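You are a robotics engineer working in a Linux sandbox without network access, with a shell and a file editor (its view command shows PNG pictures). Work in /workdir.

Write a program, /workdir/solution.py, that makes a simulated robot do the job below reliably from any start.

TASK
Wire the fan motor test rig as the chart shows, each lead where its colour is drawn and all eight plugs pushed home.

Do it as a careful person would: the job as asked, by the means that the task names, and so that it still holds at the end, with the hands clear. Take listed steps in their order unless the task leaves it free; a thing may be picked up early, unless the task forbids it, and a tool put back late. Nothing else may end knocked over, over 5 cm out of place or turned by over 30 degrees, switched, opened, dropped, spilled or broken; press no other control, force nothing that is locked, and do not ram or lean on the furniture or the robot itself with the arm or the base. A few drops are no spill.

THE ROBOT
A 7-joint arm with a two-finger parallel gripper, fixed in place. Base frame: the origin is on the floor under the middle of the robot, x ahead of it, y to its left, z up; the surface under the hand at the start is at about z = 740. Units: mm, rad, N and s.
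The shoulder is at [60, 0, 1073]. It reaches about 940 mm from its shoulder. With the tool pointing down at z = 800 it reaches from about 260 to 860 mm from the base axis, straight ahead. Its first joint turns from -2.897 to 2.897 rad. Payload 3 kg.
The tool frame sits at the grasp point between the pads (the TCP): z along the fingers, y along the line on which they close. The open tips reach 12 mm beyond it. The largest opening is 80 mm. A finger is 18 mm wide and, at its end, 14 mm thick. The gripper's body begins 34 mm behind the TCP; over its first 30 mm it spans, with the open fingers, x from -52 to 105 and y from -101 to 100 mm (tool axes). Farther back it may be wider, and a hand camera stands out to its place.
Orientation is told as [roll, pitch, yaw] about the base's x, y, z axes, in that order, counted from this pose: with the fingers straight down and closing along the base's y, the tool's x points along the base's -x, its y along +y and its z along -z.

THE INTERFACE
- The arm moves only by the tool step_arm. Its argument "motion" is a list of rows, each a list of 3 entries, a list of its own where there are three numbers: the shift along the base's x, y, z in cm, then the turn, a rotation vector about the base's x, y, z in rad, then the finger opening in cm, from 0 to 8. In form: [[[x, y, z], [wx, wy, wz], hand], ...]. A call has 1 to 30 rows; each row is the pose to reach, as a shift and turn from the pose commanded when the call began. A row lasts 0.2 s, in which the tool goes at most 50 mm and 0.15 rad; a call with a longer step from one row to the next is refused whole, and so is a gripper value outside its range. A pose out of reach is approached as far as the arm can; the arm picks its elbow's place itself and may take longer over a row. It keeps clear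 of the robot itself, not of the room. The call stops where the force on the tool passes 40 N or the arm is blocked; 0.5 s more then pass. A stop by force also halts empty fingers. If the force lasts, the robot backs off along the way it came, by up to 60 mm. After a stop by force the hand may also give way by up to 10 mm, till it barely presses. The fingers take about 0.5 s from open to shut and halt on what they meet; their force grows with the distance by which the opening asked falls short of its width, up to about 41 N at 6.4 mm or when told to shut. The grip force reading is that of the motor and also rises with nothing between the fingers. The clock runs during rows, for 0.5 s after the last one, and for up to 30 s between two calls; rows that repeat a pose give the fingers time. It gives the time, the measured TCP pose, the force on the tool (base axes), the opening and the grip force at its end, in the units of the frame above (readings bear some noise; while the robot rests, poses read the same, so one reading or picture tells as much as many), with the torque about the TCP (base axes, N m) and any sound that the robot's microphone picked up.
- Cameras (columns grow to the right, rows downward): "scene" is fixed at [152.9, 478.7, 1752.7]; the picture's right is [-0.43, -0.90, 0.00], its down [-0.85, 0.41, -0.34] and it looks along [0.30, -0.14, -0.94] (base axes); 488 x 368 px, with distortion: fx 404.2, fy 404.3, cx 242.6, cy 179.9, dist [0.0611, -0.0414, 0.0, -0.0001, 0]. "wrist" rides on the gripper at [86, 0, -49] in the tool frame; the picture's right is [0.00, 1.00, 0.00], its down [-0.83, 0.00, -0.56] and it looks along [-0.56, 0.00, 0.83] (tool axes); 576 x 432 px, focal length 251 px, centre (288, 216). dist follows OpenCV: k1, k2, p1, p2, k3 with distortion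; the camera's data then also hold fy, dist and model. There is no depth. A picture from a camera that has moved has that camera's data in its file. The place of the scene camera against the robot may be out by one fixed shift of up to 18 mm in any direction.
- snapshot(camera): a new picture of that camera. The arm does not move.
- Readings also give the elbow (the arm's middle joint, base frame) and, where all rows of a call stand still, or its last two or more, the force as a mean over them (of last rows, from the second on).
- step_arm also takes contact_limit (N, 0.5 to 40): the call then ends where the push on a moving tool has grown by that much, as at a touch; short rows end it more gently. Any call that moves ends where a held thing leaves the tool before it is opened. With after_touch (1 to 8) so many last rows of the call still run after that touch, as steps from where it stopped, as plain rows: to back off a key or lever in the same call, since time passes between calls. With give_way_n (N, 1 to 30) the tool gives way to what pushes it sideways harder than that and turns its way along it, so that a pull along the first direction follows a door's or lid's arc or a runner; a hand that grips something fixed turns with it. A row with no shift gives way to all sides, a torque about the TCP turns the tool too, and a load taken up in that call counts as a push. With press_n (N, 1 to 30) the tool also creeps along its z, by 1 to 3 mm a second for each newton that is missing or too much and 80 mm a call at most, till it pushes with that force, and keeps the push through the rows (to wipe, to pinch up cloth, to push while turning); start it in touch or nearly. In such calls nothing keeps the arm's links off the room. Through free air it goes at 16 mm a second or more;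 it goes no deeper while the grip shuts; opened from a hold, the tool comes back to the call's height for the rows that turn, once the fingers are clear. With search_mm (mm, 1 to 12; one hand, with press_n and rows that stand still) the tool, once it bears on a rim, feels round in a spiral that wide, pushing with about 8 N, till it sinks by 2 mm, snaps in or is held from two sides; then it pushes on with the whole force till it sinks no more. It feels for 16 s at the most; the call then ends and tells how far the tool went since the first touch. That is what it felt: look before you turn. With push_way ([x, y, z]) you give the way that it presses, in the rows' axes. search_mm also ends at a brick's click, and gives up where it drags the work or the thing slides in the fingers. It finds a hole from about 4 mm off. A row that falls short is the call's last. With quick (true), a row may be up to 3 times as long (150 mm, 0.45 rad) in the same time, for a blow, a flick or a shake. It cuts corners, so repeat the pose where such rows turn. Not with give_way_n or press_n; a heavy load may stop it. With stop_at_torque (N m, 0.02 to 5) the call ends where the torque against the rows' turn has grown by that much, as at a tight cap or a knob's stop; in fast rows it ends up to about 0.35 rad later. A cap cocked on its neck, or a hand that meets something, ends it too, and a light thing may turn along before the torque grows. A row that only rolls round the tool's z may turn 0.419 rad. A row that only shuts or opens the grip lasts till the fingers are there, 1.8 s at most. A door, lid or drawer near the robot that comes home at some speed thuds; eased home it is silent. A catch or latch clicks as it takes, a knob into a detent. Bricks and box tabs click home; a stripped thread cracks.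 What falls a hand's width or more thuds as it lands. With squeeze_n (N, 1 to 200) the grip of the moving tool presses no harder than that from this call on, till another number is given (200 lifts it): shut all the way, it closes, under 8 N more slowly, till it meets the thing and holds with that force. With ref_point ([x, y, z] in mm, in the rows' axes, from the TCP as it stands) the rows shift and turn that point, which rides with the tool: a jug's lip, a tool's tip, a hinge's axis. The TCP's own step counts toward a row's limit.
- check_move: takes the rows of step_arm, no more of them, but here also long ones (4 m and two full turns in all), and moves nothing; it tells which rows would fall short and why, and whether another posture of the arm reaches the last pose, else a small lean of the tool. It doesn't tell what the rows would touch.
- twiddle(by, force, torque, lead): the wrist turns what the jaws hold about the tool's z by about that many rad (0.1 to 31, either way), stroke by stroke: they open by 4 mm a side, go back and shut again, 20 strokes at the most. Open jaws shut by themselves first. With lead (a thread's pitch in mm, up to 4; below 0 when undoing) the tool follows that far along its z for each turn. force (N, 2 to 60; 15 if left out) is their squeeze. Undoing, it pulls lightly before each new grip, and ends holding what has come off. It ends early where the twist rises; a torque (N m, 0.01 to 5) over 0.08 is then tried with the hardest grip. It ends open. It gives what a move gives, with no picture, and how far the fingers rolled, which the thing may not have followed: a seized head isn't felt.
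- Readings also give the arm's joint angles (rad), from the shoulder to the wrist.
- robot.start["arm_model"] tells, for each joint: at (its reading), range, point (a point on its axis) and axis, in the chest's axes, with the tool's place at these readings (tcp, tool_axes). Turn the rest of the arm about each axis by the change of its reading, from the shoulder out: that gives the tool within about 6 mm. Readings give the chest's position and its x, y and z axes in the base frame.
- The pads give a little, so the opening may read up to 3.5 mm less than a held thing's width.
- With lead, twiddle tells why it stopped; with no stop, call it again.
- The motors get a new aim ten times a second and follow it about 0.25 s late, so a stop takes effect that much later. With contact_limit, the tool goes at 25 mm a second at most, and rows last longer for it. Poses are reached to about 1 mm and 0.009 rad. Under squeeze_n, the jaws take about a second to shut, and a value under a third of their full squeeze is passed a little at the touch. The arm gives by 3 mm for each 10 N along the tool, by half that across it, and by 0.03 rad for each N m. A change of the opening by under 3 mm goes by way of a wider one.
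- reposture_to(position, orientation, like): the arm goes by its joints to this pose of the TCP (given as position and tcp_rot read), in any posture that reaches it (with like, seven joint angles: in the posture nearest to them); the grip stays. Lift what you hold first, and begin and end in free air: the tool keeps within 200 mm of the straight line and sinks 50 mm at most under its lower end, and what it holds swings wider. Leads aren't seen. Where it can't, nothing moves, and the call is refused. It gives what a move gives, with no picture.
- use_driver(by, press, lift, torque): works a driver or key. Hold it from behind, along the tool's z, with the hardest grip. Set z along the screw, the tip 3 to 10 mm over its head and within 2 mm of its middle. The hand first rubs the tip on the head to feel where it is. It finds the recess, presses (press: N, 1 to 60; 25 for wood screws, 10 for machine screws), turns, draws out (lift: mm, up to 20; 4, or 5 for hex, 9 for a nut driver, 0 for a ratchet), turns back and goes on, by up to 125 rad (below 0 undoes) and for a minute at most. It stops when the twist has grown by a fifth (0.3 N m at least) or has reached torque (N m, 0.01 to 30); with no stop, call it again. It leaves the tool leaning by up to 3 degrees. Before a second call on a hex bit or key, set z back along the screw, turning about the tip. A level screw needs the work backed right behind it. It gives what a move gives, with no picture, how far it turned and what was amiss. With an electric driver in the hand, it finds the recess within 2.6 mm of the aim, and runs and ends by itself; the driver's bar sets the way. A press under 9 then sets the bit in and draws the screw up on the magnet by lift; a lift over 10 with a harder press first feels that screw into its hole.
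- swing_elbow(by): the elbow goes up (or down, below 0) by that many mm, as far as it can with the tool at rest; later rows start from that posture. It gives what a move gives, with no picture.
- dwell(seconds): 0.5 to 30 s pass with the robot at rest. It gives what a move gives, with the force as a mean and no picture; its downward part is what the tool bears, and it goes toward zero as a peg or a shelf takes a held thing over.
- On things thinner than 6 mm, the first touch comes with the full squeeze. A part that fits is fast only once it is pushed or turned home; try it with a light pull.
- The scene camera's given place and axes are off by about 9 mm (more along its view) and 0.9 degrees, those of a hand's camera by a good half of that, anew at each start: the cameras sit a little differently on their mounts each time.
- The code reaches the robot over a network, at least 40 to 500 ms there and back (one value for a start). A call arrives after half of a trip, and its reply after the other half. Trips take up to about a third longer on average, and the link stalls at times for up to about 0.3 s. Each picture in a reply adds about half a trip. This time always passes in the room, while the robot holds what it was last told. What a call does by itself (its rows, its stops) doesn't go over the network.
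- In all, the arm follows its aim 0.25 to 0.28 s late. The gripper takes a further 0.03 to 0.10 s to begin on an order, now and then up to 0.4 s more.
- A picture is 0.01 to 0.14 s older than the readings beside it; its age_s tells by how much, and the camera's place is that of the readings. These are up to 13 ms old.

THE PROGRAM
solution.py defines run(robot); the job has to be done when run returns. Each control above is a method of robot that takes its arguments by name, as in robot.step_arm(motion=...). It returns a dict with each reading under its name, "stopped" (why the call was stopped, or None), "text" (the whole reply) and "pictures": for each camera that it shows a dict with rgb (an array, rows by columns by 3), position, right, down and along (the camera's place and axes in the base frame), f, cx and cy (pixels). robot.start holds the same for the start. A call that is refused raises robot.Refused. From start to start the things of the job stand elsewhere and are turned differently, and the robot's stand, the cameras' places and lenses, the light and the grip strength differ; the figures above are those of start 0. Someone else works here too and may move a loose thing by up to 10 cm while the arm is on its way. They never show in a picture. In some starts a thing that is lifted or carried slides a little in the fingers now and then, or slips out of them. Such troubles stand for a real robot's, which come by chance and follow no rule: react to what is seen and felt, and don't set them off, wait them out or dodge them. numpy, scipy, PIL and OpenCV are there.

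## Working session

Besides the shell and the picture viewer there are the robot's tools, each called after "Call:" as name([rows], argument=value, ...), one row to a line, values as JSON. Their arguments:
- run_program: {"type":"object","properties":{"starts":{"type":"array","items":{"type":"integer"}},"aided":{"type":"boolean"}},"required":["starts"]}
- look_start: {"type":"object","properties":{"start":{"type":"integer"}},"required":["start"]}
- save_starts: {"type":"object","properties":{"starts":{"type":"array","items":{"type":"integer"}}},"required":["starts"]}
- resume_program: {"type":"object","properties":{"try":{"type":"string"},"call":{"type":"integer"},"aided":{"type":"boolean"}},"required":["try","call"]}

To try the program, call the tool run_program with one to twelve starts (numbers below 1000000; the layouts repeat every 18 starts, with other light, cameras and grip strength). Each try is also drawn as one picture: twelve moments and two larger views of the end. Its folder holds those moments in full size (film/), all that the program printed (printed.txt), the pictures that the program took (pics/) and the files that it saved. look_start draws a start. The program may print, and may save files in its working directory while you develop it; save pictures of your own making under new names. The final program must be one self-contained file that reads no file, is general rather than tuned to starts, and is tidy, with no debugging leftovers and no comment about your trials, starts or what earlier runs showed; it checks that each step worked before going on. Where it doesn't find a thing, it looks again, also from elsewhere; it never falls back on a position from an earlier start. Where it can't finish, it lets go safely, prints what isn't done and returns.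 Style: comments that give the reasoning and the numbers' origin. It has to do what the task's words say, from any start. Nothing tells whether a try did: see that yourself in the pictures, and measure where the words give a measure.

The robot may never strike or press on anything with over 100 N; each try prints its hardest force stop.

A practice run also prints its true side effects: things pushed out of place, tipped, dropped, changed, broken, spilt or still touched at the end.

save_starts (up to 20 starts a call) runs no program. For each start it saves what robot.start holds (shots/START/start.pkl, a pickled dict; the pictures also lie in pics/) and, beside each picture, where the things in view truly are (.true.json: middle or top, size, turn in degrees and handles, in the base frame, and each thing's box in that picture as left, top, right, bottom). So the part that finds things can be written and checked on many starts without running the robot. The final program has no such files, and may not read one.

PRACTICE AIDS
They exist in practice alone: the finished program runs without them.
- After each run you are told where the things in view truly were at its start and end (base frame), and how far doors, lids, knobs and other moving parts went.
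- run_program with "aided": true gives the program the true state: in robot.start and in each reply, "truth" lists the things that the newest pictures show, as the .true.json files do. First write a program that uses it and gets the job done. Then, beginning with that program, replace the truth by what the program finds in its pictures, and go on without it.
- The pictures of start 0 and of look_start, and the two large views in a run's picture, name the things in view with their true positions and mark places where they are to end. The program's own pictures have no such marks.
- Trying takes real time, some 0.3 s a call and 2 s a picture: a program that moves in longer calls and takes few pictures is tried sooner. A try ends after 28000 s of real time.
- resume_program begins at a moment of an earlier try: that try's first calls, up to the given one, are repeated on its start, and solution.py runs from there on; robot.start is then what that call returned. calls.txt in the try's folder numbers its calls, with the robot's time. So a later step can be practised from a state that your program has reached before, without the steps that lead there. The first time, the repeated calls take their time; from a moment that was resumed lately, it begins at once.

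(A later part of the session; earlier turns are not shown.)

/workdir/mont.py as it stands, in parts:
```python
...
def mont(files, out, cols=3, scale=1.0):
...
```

Call:
run_program(starts=[63,64,65,66,67,69,70,71])

```text
start 63: the program ran to its end; ended at 43 s after 36 calls; force stops 0; side effects: none; picture: runs/011_start63/film.png
truly, at the start (base frame, mm): red test lead middle [218.0, 652.0, 759.0]; red plug middle [248.0, 719.0, 747.0], turned -17.0 degrees; red plug middle [298.0, 725.0, 748.0], turned -159.0 degrees; yellow test lead middle [417.0, 430.0, 761.0]; yellow plug middle [352.0, 542.0, 766.0], turned 117.0 degrees; yellow plug middle [444.0, 460.0, 747.0], turned 57.0 degrees; blue test lead middle [617.0, 372.0, 791.0]; blue plug middle [647.0, 238.0, 770.0], turned 95.0 degrees; blue plug middle [497.0, 399.0, 751.0], turned 113.0 degrees; black test lead middle [443.0, 347.0, 754.0]; black plug middle [378.0, 523.0, 749.0], turned -103.0 degrees; black plug middle [549.0, 330.0, 770.0], turned 20.0 degrees
truly, at the end (base frame, mm): red test lead middle [218.0, 652.0, 759.0]; red plug middle [248.0, 719.0, 747.0], turned -17.0 degrees; red plug middle [298.0, 725.0, 748.0], turned -159.0 degrees; yellow test lead middle [417.0, 430.0, 761.0]; yellow plug middle [352.0, 542.0, 766.0], turned 117.0 degrees; yellow plug middle [444.0, 460.0, 747.0], turned 57.0 degrees; blue test lead middle [617.0, 372.0, 791.0]; blue plug middle [647.0, 238.0, 770.0], turned 95.0 degrees; blue plug middle [497.0, 399.0, 751.0], turned 113.0 degrees; black test lead middle [443.0, 347.0, 754.0]; black plug middle [378.0, 523.0, 749.0], turned -103.0 degrees; black plug middle [549.0, 330.0, 770.0], turned 20.0 degrees; wiring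 chart middle [621.0, 658.0, 890.0], turned -45.0 degrees

start 64: the program ran to its end; ended at 42 s after 36 calls; force stops 0; side effects: none; picture: runs/011_start64/film.png
truly, at the start (base frame, mm): red test lead middle [558.0, -47.0, 768.0]; red plug middle [542.0, -55.0, 771.0], turned 23.0 degrees; red plug middle [591.0, -184.0, 747.0], turned 61.0 degrees; yellow test lead middle [575.0, -251.0, 764.0]; yellow plug middle [585.0, -403.0, 747.0], turned -3.0 degrees; yellow plug middle [582.0, -128.0, 769.0], turned 82.0 degrees; blue test lead middle [496.0, -372.0, 755.0]; blue plug middle [588.0, -215.0, 766.0], turned 78.0 degrees; blue plug middle [502.0, -524.0, 747.0], turned 173.0 degrees; black test lead middle [525.0, -257.0, 763.0]; black plug middle [577.0, -336.0, 770.0], turned 74.0 degrees; black plug middle [548.0, -291.0, 770.0], turned -90.0 degrees
truly, at the end (base frame, mm): red test lead middle [558.0, -47.0, 768.0]; red plug middle [542.0, -55.0, 771.0], turned 23.0 degrees; red plug middle [591.0, -184.0, 747.0], turned 61.0 degrees; yellow test lead middle [575.0, -251.0, 764.0]; yellow plug middle [585.0, -403.0, 747.0], turned -3.0 degrees; yellow plug middle [582.0, -128.0, 769.0], turned 82.0 degrees; blue test lead middle [496.0, -372.0, 755.0]; blue plug middle [588.0, -215.0, 766.0], turned 78.0 degrees; blue plug middle [502.0, -524.0, 747.0], turned 173.0 degrees; black test lead middle [525.0, -257.0, 763.0]; black plug middle [577.0, -336.0, 770.0], turned 74.0 degrees; black plug middle [548.0, -291.0, 770.0], turned -90.0 degrees; wiring chart middle [894.0, -218.0, 890.0], turned -86.0 degrees

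start 65: the program ran to its end; ended at 42 s after 36 calls; force stops 0; side effects: none; picture: runs/011_start65/film.png
truly, at the start (base frame, mm): red test lead middle [203.0, 469.0, 748.0]; red plug middle [198.0, 591.0, 747.0], turned 70.0 degrees; red plug middle [259.0, 548.0, 770.0], turned 11.0 degrees; yellow test lead middle [288.0, 482.0, 757.0]; yellow plug middle [237.0, 656.0, 747.0], turned -47.0 degrees; yellow plug middle [404.0, 429.0, 749.0], turned -151.0 degrees; blue test lead middle [730.0, 226.0, 774.0]; blue plug middle [679.0, 70.0, 747.0], turned 30.0 degrees; blue plug middle [613.0, 284.0, 766.0], turned 130.0 degrees; black test lead middle [503.0, 255.0, 759.0]; black plug middle [443.0, 390.0, 747.0], turned 30.0 degrees; black plug middle [661.0, 167.0, 766.0], turned -63.0 degrees
truly, at the end (base frame, mm): red test lead middle [203.0, 469.0, 748.0]; red plug middle [198.0, 591.0, 747.0], turned 70.0 degrees; red plug middle [259.0, 548.0, 770.0], turned 11.0 degrees; yellow test lead middle [288.0, 482.0, 757.0]; yellow plug middle [237.0, 656.0, 747.0], turned -47.0 degrees; yellow plug middle [404.0, 429.0, 749.0], turned -151.0 degrees; blue test lead middle [730.0, 226.0, 774.0]; blue plug middle [679.0, 70.0, 747.0], turned 30.0 degrees; blue plug middle [613.0, 284.0, 766.0], turned 130.0 degrees; black test lead middle [503.0, 255.0, 759.0]; black plug middle [443.0, 390.0, 747.0], turned 30.0 degrees; black plug middle [661.0, 167.0, 766.0], turned -63.0 degrees; wiring chart middle [589.0, 672.0, 890.0], turned -42.0 degrees

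start 66: the program ran to its end; ended at 42 s after 36 calls; force stops 0; side effects: none; picture: runs/011_start66/film.png
truly, at the start (base frame, mm): red test lead middle [384.0, 617.0, 744.0]; red plug middle [418.0, 707.0, 747.0], turned -74.0 degrees; red plug middle [388.0, 666.0, 747.0], turned -136.0 degrees; yellow test lead middle [529.0, 361.0, 777.0]; yellow plug middle [623.0, 281.0, 747.0], turned -47.0 degrees; yellow plug middle [468.0, 463.0, 763.0], turned 162.0 degrees; blue test lead middle [735.0, 148.0, 772.0]; blue plug middle [789.0, 45.0, 747.0], turned -127.0 degrees; blue plug middle [767.0, 138.0, 747.0], turned 36.0 degrees; black test lead middle [584.0, 213.0, 757.0]; black plug middle [638.0, 243.0, 770.0], turned -20.0 degrees; black plug middle [604.0, 346.0, 766.0], turned -5.0 degrees
truly, at the end (base frame, mm): red test lead middle [384.0, 617.0, 744.0]; red plug middle [418.0, 707.0, 747.0], turned -74.0 degrees; red plug middle [388.0, 666.0, 747.0], turned -136.0 degrees; yellow test lead middle [529.0, 361.0, 777.0]; yellow plug middle [623.0, 281.0, 747.0], turned -47.0 degrees; yellow plug middle [468.0, 463.0, 763.0], turned 162.0 degrees; blue test lead middle [735.0, 148.0, 772.0]; blue plug middle [789.0, 45.0, 747.0], turned -127.0 degrees; blue plug middle [767.0, 138.0, 747.0], turned 36.0 degrees; black test lead middle [584.0, 213.0, 757.0]; black plug middle [638.0, 243.0, 770.0], turned -20.0 degrees; black plug middle [604.0, 346.0, 766.0], turned -5.0 degrees; wiring chart middle [725.0, 585.0, 890.0], turned -38.0 degrees

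start 67: the program ran to its end; ended at 46 s after 36 calls; force stops 0; side effects: none; picture: runs/011_start67/film.png
truly, at the start (base frame, mm): red test lead middle [344.0, 555.0, 754.0]; red plug middle [392.0, 665.0, 747.0], turned 87.0 degrees; red plug middle [450.0, 535.0, 766.0], turned -134.0 degrees; yellow test lead middle [430.0, 382.0, 755.0]; yellow plug middle [494.0, 484.0, 749.0], turned -131.0 degrees; yellow plug middle [515.0, 401.0, 770.0], turned -45.0 degrees; blue test lead middle [719.0, 126.0, 759.0]; blue plug middle [790.0, 114.0, 747.0], turned 139.0 degrees; blue plug middle [687.0, 285.0, 750.0], turned -131.0 degrees; black test lead middle [620.0, 284.0, 763.0]; black plug middle [591.0, 391.0, 754.0], turned 121.0 degrees; black plug middle [703.0, 321.0, 766.0], turned -94.0 degrees
truly, at the end (base frame, mm): red test lead middle [344.0, 555.0, 754.0]; red plug middle [392.0, 665.0, 747.0], turned 87.0 degrees; red plug middle [450.0, 535.0, 766.0], turned -134.0 degrees; yellow test lead middle [430.0, 382.0, 755.0]; yellow plug middle [494.0, 484.0, 749.0], turned -131.0 degrees; yellow plug middle [515.0, 401.0, 770.0], turned -45.0 degrees; blue test lead middle [719.0, 126.0, 759.0]; blue plug middle [790.0, 114.0, 747.0], turned 139.0 degrees; blue plug middle [687.0, 285.0, 750.0], turned -131.0 degrees; black test lead middle [620.0, 284.0, 763.0]; black plug middle [591.0, 391.0, 754.0], turned 121.0 degrees; black plug middle [703.0, 321.0, 766.0], turned -94.0 degrees; wiring chart middle [735.0, 674.0, 890.0], turned -51.0 degrees

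start 69: the program ran to its end; ended at 43 s after 36 calls; force stops 0; side effects: none; picture: runs/011_start69/film.png
truly, at the start (base frame, mm): red test lead middle [371.0, 555.0, 760.0]; red plug middle [319.0, 719.0, 747.0], turned -71.0 degrees; red plug middle [530.0, 443.0, 748.0], turned -166.0 degrees; yellow test lead middle [336.0, 524.0, 750.0]; yellow plug middle [189.0, 674.0, 747.0], turned 145.0 degrees; yellow plug middle [465.0, 496.0, 768.0], turned 56.0 degrees; blue test lead middle [651.0, 52.0, 753.0]; blue plug middle [654.0, 82.0, 747.0], turned -164.0 degrees; blue plug middle [698.0, 156.0, 747.0], turned 132.0 degrees; black test lead middle [445.0, 285.0, 745.0]; black plug middle [440.0, 387.0, 747.0], turned 92.0 degrees; black plug middle [493.0, 381.0, 747.0], turned 11.0 degrees
truly, at the end (base frame, mm): red test lead middle [371.0, 555.0, 760.0]; red plug middle [319.0, 719.0, 747.0], turned -71.0 degrees; red plug middle [530.0, 443.0, 748.0], turned -166.0 degrees; yellow test lead middle [336.0, 524.0, 750.0]; yellow plug middle [189.0, 674.0, 747.0], turned 145.0 degrees; yellow plug middle [465.0, 496.0, 768.0], turned 56.0 degrees; blue test lead middle [651.0, 52.0, 753.0]; blue plug middle [654.0, 82.0, 747.0], turned -164.0 degrees; blue plug middle [698.0, 156.0, 747.0], turned 132.0 degrees; black test lead middle [445.0, 285.0, 745.0]; black plug middle [440.0, 387.0, 747.0], turned 92.0 degrees; black plug middle [493.0, 381.0, 747.0], turned 11.0 degrees; wiring chart middle [762.0, 632.0, 890.0], turned -39.0 degrees

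start 70: the program ran to its end; ended at 47 s after 36 calls; force stops 0; side effects: none; picture: runs/011_start70/film.png
truly, at the start (base frame, mm): red test lead middle [170.0, 577.0, 734.0]; red plug middle [218.0, 622.0, 749.0], turned -39.0 degrees; red plug middle [280.0, 630.0, 748.0], turned 175.0 degrees; yellow test lead middle [430.0, 552.0, 760.0]; yellow plug middle [332.0, 707.0, 747.0], turned -160.0 degrees; yellow plug middle [595.0, 451.0, 747.0], turned -134.0 degrees; blue test lead middle [666.0, 298.0, 762.0]; blue plug middle [644.0, 405.0, 752.0], turned 149.0 degrees; blue plug middle [685.0, 343.0, 766.0], turned 31.0 degrees; black test lead middle [462.0, 323.0, 750.0]; black plug middle [520.0, 331.0, 755.0], turned 161.0 degrees; black plug middle [558.0, 329.0, 747.0], turned 38.0 degrees
truly, at the end (base frame, mm): red test lead middle [170.0, 577.0, 734.0]; red plug middle [218.0, 622.0, 749.0], turned -39.0 degrees; red plug middle [280.0, 630.0, 748.0], turned 175.0 degrees; yellow test lead middle [430.0, 552.0, 760.0]; yellow plug middle [332.0, 707.0, 747.0], turned -160.0 degrees; yellow plug middle [595.0, 451.0, 747.0], turned -134.0 degrees; blue test lead middle [666.0, 298.0, 762.0]; blue plug middle [644.0, 405.0, 752.0], turned 149.0 degrees; blue plug middle [685.0, 343.0, 766.0], turned 31.0 degrees; black test lead middle [462.0, 323.0, 750.0]; black plug middle [520.0, 331.0, 755.0], turned 161.0 degrees; black plug middle [558.0, 329.0, 747.0], turned 38.0 degrees; wiring chart middle [822.0, 608.0, 890.0], turned -43.0 degrees

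start 71: the program ran to its end; ended at 60 s after 36 calls; force stops 0; side effects: none; picture: runs/011_start71/film.png
truly, at the start (base frame, mm): red test lead middle [395.0, 431.0, 763.0]; red plug middle [288.0, 592.0, 747.0], turned 35.0 degrees; red plug middle [522.0, 316.0, 747.0], turned -155.0 degrees; yellow test lead middle [388.0, 363.0, 758.0]; yellow plug middle [378.0, 445.0, 748.0], turned 21.0 degrees; yellow plug middle [498.0, 341.0, 766.0], turned -165.0 degrees; blue test lead middle [647.0, 120.0, 760.0]; blue plug middle [626.0, 240.0, 747.0], turned -21.0 degrees; blue plug middle [732.0, 113.0, 750.0], turned 64.0 degrees; black test lead middle [529.0, 223.0, 761.0]; black plug middle [562.0, 274.0, 748.0], turned -151.0 degrees; black plug middle [658.0, 172.0, 762.0], turned -175.0 degrees
truly, at the end (base frame, mm): red test lead middle [395.0, 431.0, 763.0]; red plug middle [288.0, 592.0, 747.0], turned 35.0 degrees; red plug middle [522.0, 316.0, 747.0], turned -155.0 degrees; yellow test lead middle [388.0, 363.0, 758.0]; yellow plug middle [378.0, 445.0, 748.0], turned 21.0 degrees; yellow plug middle [498.0, 341.0, 766.0], turned -165.0 degrees; blue test lead middle [647.0, 120.0, 760.0]; blue plug middle [626.0, 240.0, 747.0], turned -21.0 degrees; blue plug middle [732.0, 113.0, 750.0], turned 64.0 degrees; black test lead middle [529.0, 223.0, 761.0]; black plug middle [562.0, 274.0, 748.0], turned -151.0 degrees; black plug middle [658.0, 172.0, 762.0], turned -175.0 degrees; wiring chart middle [751.0, 495.0, 890.0], turned -42.0 degrees
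```

```bash
cd /workdir && ls && cat src/a_base.py src/b_rig.py
```

```text
ba0.py
dev.py
exp1.py
exp2.py
h.npy
lib0.py
m1.py
m2.py
mont.py
pics
runs
shots
solution.py
src
start0
t2.py
t_cal.py
t_rig.py
v
import cv2
import numpy as np
from scipy import ndimage
from scipy.optimize import least_squares
from scipy.spatial import cKDTree
from scipy.spatial.transform import Rotation

UP = np.array([0.0, 0.0, 1.0])
TOOL_DOWN = np.diag([-1.0, 1.0, -1.0])     # the tool's axes at tcp_rot = 0
TABLE_Z = 740.0                            # from the task; refined with the rig


def unit(v):
    v = np.asarray(v, float)
    return v / (np.linalg.norm(v, axis=-1, keepdims=True) + 1e-12)


def turn(vector):
    return Rotation.from_rotvec(vector).as_matrix()


def turn_of(matrix):
    return Rotation.from_matrix(matrix).as_rotvec()


def yawed(angle):
    return turn([0.0, 0.0, angle])


def tool_axes(heading, pitch=0.0, roll=0.0):
    """Tool axes; pitch > 0 lifts the camera's side, roll leans to the side."""
    return yawed(heading) @ turn([roll, 0, 0]) @ turn([0, pitch, 0]) @ TOOL_DOWN


class View:
    """A picture with its camera's pose (columns of R: right, down, along)."""

    def __init__(self, picture):
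        self.rgb = np.ascontiguousarray(picture["rgb"][..., :3], np.uint8)
        axes = np.array([picture[k] for k in ("right", "down", "along")], float).T
        u, _, vt = np.linalg.svd(axes)
        self.told = (u @ vt, np.array(picture["position"], float))
        self.R, self.t = self.told
        # Pixel centres lie at half numbers in the given cx and cy.
        self.K = np.array([[picture["f"], 0, picture["cx"] - 0.5],
                           [0, picture.get("fy", picture["f"]), picture["cy"] - 0.5], [0, 0, 1]])
        if picture.get("dist") is not None:
            self.rgb = cv2.undistort(self.rgb, self.K, np.array(picture["dist"], float))
        self.size = self.rgb.shape[1::-1]

    def place(self, mount, rig=None):
        """Apply the mount's error (turn, shift); with rig, go into its frame."""
        R, t = self.told
        R, t = R @ turn(mount[:3]), t + R @ mount[3:]
        self.R, self.t = (R, t) if rig is None else (rig.R.T @ R, rig.R.T @ (t - rig.t))
        return self

    def project(self, points):
        c = (np.asarray(points, float) - self.t) @ self.R @ self.K.T
        return c[..., :2] / np.maximum(c[..., 2:], 1e-3)

    def depth(self, points):
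        return (np.asarray(points, float) - self.t) @ self.R[:, 2]

    def rays(self, pixels):
        pixels = np.asarray(pixels, float)
        xy = (pixels - self.K[:2, 2]) / self.K[[0, 1], [0, 1]]
        return np.concatenate([xy, np.ones_like(xy[..., :1])], -1) @ self.R.T

    def flatten(self, image, origin, col_step, row_step, size, border=0):
        """Resample an image of this view on a plane's grid (size: columns, rows)."""
        H = self.K @ self.R.T @ np.column_stack([col_step, row_step, origin - self.t])
        out = cv2.warpPerspective(image, H, size, flags=cv2.INTER_LINEAR | cv2.WARP_INVERSE_MAP,
                                  borderValue=(border,) * 4)
        if min(H[2] @ [c, r, 1] for c in (0, size[0]) for r in (0, size[1])) < 1:
            behind = H[2, 0] * np.arange(size[0]) + H[2, 1] * np.arange(size[1])[:, None] + H[2, 2] < 1
            out[behind] = border
        return out
# The rig in its own frame: origin on the table below the middle of the row of
# sockets, x towards the chart, y to the left. All sizes were triangulated from
# hand camera pictures of the rig.
BOX_TOP, RAIL_TOP = 52.0, 22.0
BOX_X = (-32.0, 107.0)
BOX_Y = {"switch": (181.0, 283.0), "supply": (5.0, 155.0), "motor": (-131.0, -21.0),
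         "meter": (-283.0, -169.0)}
RAIL_X, RAIL_Y = (-103.0, -67.0), (-310.0, 310.0)
SOCKET_Y = (255.0, 209.0, 103.0, 57.0, -53.0, -99.0, -203.0, -249.0)
HOLE_X, HOLE_Y = -85.0, (276.0, 204.0, 116.0, 44.0, -44.0, -116.0, -204.0, -276.0)


class Rig:
    def __init__(self, x, y, z, heading):
        self.pose = np.array([x, y, z, heading], float)
        self.R, self.t = yawed(heading), self.pose[:3]

    def to_base(self, points):
        return np.asarray(points, float) @ self.R.T + self.t


def rig_colours(rgb):
    """How much each pixel looks like the blue box, the green box and the rail."""
    r, g, b = np.log(cv2.GaussianBlur(rgb.astype("f4"), (0, 0), 0.7) + 8).transpose(2, 0, 1)
    blue = np.clip((np.minimum(b - r, 2 * (b - g)) - 0.35) / 0.2, 0, 1)
    green = np.clip((np.minimum(g - r, 2 * (g - b)) - 0.15) / 0.15, 0, 1)
    wood = np.clip((np.minimum(2 * (r - g), r - b) - 0.25) / 0.2, 0, 1) * (g - b > 0.12)
    return [c.astype("f4") for c in (blue, green, wood)]


def match_rig(view, centre, reach, headings, cell):
    """Best (score 0..1, Rig) for the two coloured boxes and the rail in a view."""
    colours = rig_colours(view.rgb)
    parts = [(BOX_TOP, BOX_X, BOX_Y["supply"], 30), (BOX_TOP, BOX_X, BOX_Y["motor"], 30),
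             (RAIL_TOP, RAIL_X, RAIL_Y, 30)]
    half = int((reach + 360) / cell)
    inner = int(reach / cell)
    best = (-1.0, None)
    for heading in headings:
        R = yawed(heading)
        score = 0
        for colour, (z, xs, ys, rim) in zip(colours, parts):
            middle = R @ [np.mean(xs), np.mean(ys), z] + [centre[0], centre[1], TABLE_Z]
            flat = view.flatten(colour, middle - half * cell * (R[:, 0] + R[:, 1]),
                                cell * R[:, 0], cell * R[:, 1], (2 * half + 1,) * 2)
            small = [int(np.ptp(s) / cell / 2) * 2 + 1 for s in (xs, ys)]
            large = [s + 2 * int(rim / cell) for s in small]
            inside = cv2.boxFilter(flat, -1, tuple(small), normalize=False)
            around = cv2.boxFilter(flat, -1, tuple(large), normalize=False) - inside
            fit = inside / np.prod(small) - around / (np.prod(large) - np.prod(small))
            score = score + fit[half - inner:half + inner + 1, half - inner:half + inner + 1] / 3
        row, col = np.unravel_index(np.argmax(score), score.shape)
        if score[row, col] > best[0]:
            x, y, _ = R @ [(col - inner) * cell, (row - inner) * cell, 0]
            best = (float(score[row, col]), Rig(centre[0] + x, centre[1] + y, TABLE_Z, heading))
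    return best


def spot_rig(view):
    """Search the arm's whole reach coarsely, then finely round the best fit."""
    _, rig = match_rig(view, (0, 0), 900, np.radians(np.arange(0, 360, 3)), 10.0)
    return match_rig(view, rig.t, 40, rig.pose[3] + np.radians(np.arange(-4, 4.1, 0.5)), 2.0)


MARKS = np.array([(0, y, BOX_TOP) for y in SOCKET_Y] + [(HOLE_X, y, RAIL_TOP) for y in HOLE_Y])
RING_RADIUS, HOLE_RADIUS = 8.7, 2.5        # a socket's printed ring; a hole in the rail


def find_mark(view, index, point, reach):
    """Pixel of the round mark near a point (rig frame), or None if it isn't plain."""
    socket = index < len(SOCKET_Y)
    radius, cell = (RING_RADIUS, 0.5) if socket else (HOLE_RADIUS, 0.35)
    pixel = view.project(point)
    if not ((pixel > 15) & (pixel < np.array(view.size) - 15)).all() or unit(view.t - point)[2] < 0.45:
        return None
    rim, free = int(radius / cell) + 6, int(reach / cell)
    corner = point - [(rim + free) * cell, (rim + free) * cell, 0]
    flat = view.flatten(view.rgb, corner, [cell, 0, 0], [0, cell, 0], (2 * (rim + free) + 1,) * 2)
    flat = np.log(cv2.GaussianBlur(flat.astype("f4"), (0, 0), 1.0) + 15)
    gx, gy = (cv2.Sobel(flat, -1, *d) / 8 / cell for d in ((1, 0), (0, 1)))
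    dy, dx = np.mgrid[-rim:rim + 1, -rim:rim + 1] * cell
    r = np.hypot(dx, dy) + 1e-6
    ring = np.exp(-0.5 * ((r - radius) / 0.5) ** 2)
    # The colour step across the circle, in four quarters: a true mark has the
    # same step in all of them, a cable or a letter only in some.
    steps = []
    for quarter in ((dx >= 0) & (dy > 0), (dx > 0) & (dy <= 0), (dx <= 0) & (dy < 0), (dx < 0) & (dy >= 0)):
        k = ring * quarter / (ring * quarter).sum() / r
        step = cv2.filter2D(gx, -1, (k * dx).astype("f4")) + cv2.filter2D(gy, -1, (k * dy).astype("f4"))
        steps.append(step[rim:-rim, rim:-rim])
    mean = np.mean(steps, 0)
    strength = np.linalg.norm(mean, axis=-1) if socket else mean.sum(-1) / np.sqrt(3)
    weakest = np.min([(s * unit(mean)).sum(-1) for s in steps], 0)
    even = np.where(weakest > 0.5 * np.abs(strength), strength, 0)
    row, col = np.unravel_index(np.argmax(even), even.shape)
    if even[row, col] < 0.1 or min(row, col) < 1 or max(row, col) >= 2 * free:
        return None
    peak = []
    for a, b, c in (strength[row, col - 1:col + 2], strength[row - 1:row + 2, col]):
        if b < max(a, c):
            return None
        peak.append(0.5 * (a - c) / (a - 2 * b + c))
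    return view.project(point + cell * np.array([col + peak[0] - free, row + peak[1] - free, 0]))
```

```bash
cd /workdir && cat t_cal.py dev.py mont.py exp1.py exp2.py
```

```text
from dev import *
for r in ('005_start15','005_start10'):
    L=pickle.load(open(f'runs/{r}/log.pkl','rb'))
    V=[View(l['pic']) for l in L]
    rig=Rig(*L[0]['rig']); mount=np.zeros(6); marks=MARKS.copy()
    for reach in (14,5,2.5):
        obs=[]
        for k,v in enumerate(V):
            v.place(mount,rig)
            for i,m in enumerate(marks):
                px=find_mark(v,i,m,reach)
                if px is not None: obs.append((k,i,*px))
        obs=np.array(obs); K=obs[:,0].astype(int); I=obs[:,1].astype(int)
        def res(x):
            rg=Rig(*x[6:10]); out=np.zeros((len(obs),2)); M=MARKS+x[10:].reshape(-1,3)
            for k in set(K): out[K==k]=V[k].place(x[:6],rg).project(M[I[K==k]])-obs[K==k,2:]
            return np.r_[out.ravel(),x[10:]*(0.1 if reach<10 else 1)]
        x=least_squares(res,np.r_[mount,rig.pose,np.zeros(48)],loss='soft_l1',f_scale=0.5,x_scale='jac').x
        mount=x[:6]; rig=Rig(*x[6:10]); marks=MARKS+x[10:].reshape(-1,3); e=res(x)[:-48].reshape(-1,2)
        print(r,len(obs),mount[:3]*1000,mount[3:],rig.pose[:3],np.degrees(rig.pose[3]),np.median(np.abs(e)),np.bincount(I))
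    print(marks.T)
    for k in sorted(set(K)): print(k,L[k]['tag'],(K==k).sum(),np.median(e[K==k],0),e[K==k].std(0))
    pickle.dump((obs,x),open(f'runs/{r}/obs.pkl','wb'))
import glob,pickle,json,time,sys,os
for _f in sorted(glob.glob('/workdir/src/[a-y]_*.py')): exec(compile(open(_f).read(),_f,'exec'))
from mont import mont
np.set_printoptions(precision=2,suppress=True,linewidth=200)
import sys, numpy as np, cv2
def mont(files, out, cols=3, scale=1.0):
    ims=[cv2.imread(f) if isinstance(f,str) else f for f in files]
    ims=[cv2.resize(i,None,fx=scale,fy=scale,interpolation=cv2.INTER_CUBIC) for i in ims]
    h=max(i.shape[0] for i in ims); w=max(i.shape[1] for i in ims)
    rows=(len(ims)+cols-1)//cols
    M=np.zeros((rows*h,cols*w,3),np.uint8)
    for k,i in enumerate(ims):
        M[k//cols*h:k//cols*h+i.shape[0],k%cols*w:k%cols*w+i.shape[1]]=i
    cv2.imwrite(out,M)
if __name__=='__main__':
    mont(sys.argv[4:],sys.argv[1],int(sys.argv[2]),float(sys.argv[3]))
import pickle,time
class A:
    def __init__(s,robot):
        s.robot=robot; s.r=robot.start; s.g=8; s.log=[]; s.cp=s.p; s.cR=s.R
    @property
    def p(s): return np.array(s.r['position'],float)
    @property
    def R(s): return Rotation.from_euler('xyz',s.r['tcp_rot']).as_matrix()@TOOL_DOWN
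    def go(s,p=None,R=None,g=None,v=40,w=0.12,hold=0,**kw):
        p=s.cp if p is None else np.array(p,float); R=s.cR if R is None else R
        if g is not None: s.g=g
        while True:
            d=p-s.cp; rv=turn_of(R@s.cR.T)
            n=max(1,int(np.ceil(max(np.linalg.norm(d)/v,np.linalg.norm(rv)/w))))
            m=min(n,30-hold)
            rows=[[list(d*(i+1)/n/10),list(rv*(i+1)/n),s.g] for i in range(m)]
            rows+=[rows[-1]]*hold
            s.r=s.robot.step_arm(motion=rows,**kw)
            s.cp=s.cp+d*m/n; s.cR=turn(rv*m/n)@s.cR
            if s.r['stopped'] or np.linalg.norm(s.cp-s.p)>6:
                print('STOP',s.r['stopped'],s.cp-s.p); s.cp=s.p; s.cR=s.R; return s.r
            if m==n: return s.r
    def snap(s,cam='wrist',tag=''):
        r=s.robot.snapshot(camera=cam)
        s.log.append(dict(cam=cam,tag=tag,pic=r['pictures'][cam],p=s.p,R=s.R,cp=s.cp,cR=s.cR,truth=r.get('truth'),r={k:v for k,v in r.items() if k!='pictures'}))
        return View(r['pictures'][cam])
    def save(s): pickle.dump(s.log,open('log.pkl','wb'))
CAM=np.array([86.,0,-49])
def run(robot):
    a=A(robot)
    sc,rig=max((spot_rig(View(robot.start['pictures'][c])) for c in('scene','wrist')),key=lambda x:x[0])
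    st={'h':np.degrees(-rig.pose[3])}
    def look(cam,heading,pitch,roll=0,tag=''):
        R=rig.R@tool_axes(*np.radians([heading,pitch,roll]))
        if abs(heading-st['h'])>120:
            a.go(rig.to_base([-230,50,260]),rig.R@tool_axes(np.radians((heading+st['h'])/2)))
        st['h']=heading
        a.go(rig.to_base(cam)-R@CAM,R); return a.snap(tag=tag)
    v=look([-250,0,380],0,10,tag='over')
    sc,rig=match_rig(v,rig.t,60,rig.pose[3]+np.radians(np.arange(-6,6.1,.5)),2.0)

    a.log[-1]['rig']=rig.pose
    look([-220,-60,340],0,-20,tag='chart')
    look([-250,-300,250],-15,10,tag='B')
    for y in (-150,0,150,300): look([-240,y,250],0,10,tag='B')
    look([-190,380,250],0,0,tag='B')
    for y in (360,210,70,-70,-200,-320): look([-45,y,240],165+y/12,22,tag='A')
    look([-130,-330,220],100,22,tag='c')
    look([-130,-100,200],90,0,tag='c')
    look([-130,100,200],-70,0,tag='c')
    if START:
        r=robot.check_move(motion=[[[0,0,-5],[0,0,0],8],[[50,50,0],[0,0,0],8],[[0,0,0],[0,0,-2.0],8]]); print(r)
        r=robot.check_move(motion=[[[0,0,-5],[0,0,0],8],[[0,0,0],[0,0,2.0],8],[[0,0,0],[0,0,4.0],8]]); print(r)
        p=rig.to_base([-250,50,280]); 
        r=robot.reposture_to(position=list(p),orientation=[0,0,rig.pose[3]],like=[np.arctan2(p[1],p[0]-60),0,0,2.2,0,1,0]); print(r)
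    a.save()
START=0
```

```bash
cd /workdir && cat > t_view.py <<'EOF'
from dev import *
r=sys.argv[1]; idx=[int(a) for a in sys.argv[2].split(',')]; cols=int(sys.argv[3]); sc=float(sys.argv[4])
L=pickle.load(open(glob.glob(f'runs/*_start{r}/log.pkl')[-1],'rb'))
mont([L[i]['pic']['rgb'][...,::-1].copy() for i in idx],'v/m.png',cols,sc)
EOF
python t_view.py 55 0,1,2,3,4,5,6,7,8,9,10,11,12,13,14,15 4 0.85; ls runs
```

```text
002_start0
004_start36
005_start10
005_start15
006_start15
007_start15
008_start15
009_start24
009_start32
010_start54
010_start55
010_start56
010_start57
010_start58
010_start59
010_start61
010_start62
011_start63
011_start64
011_start65
011_start66
011_start67
011_start69
011_start70
011_start71
```

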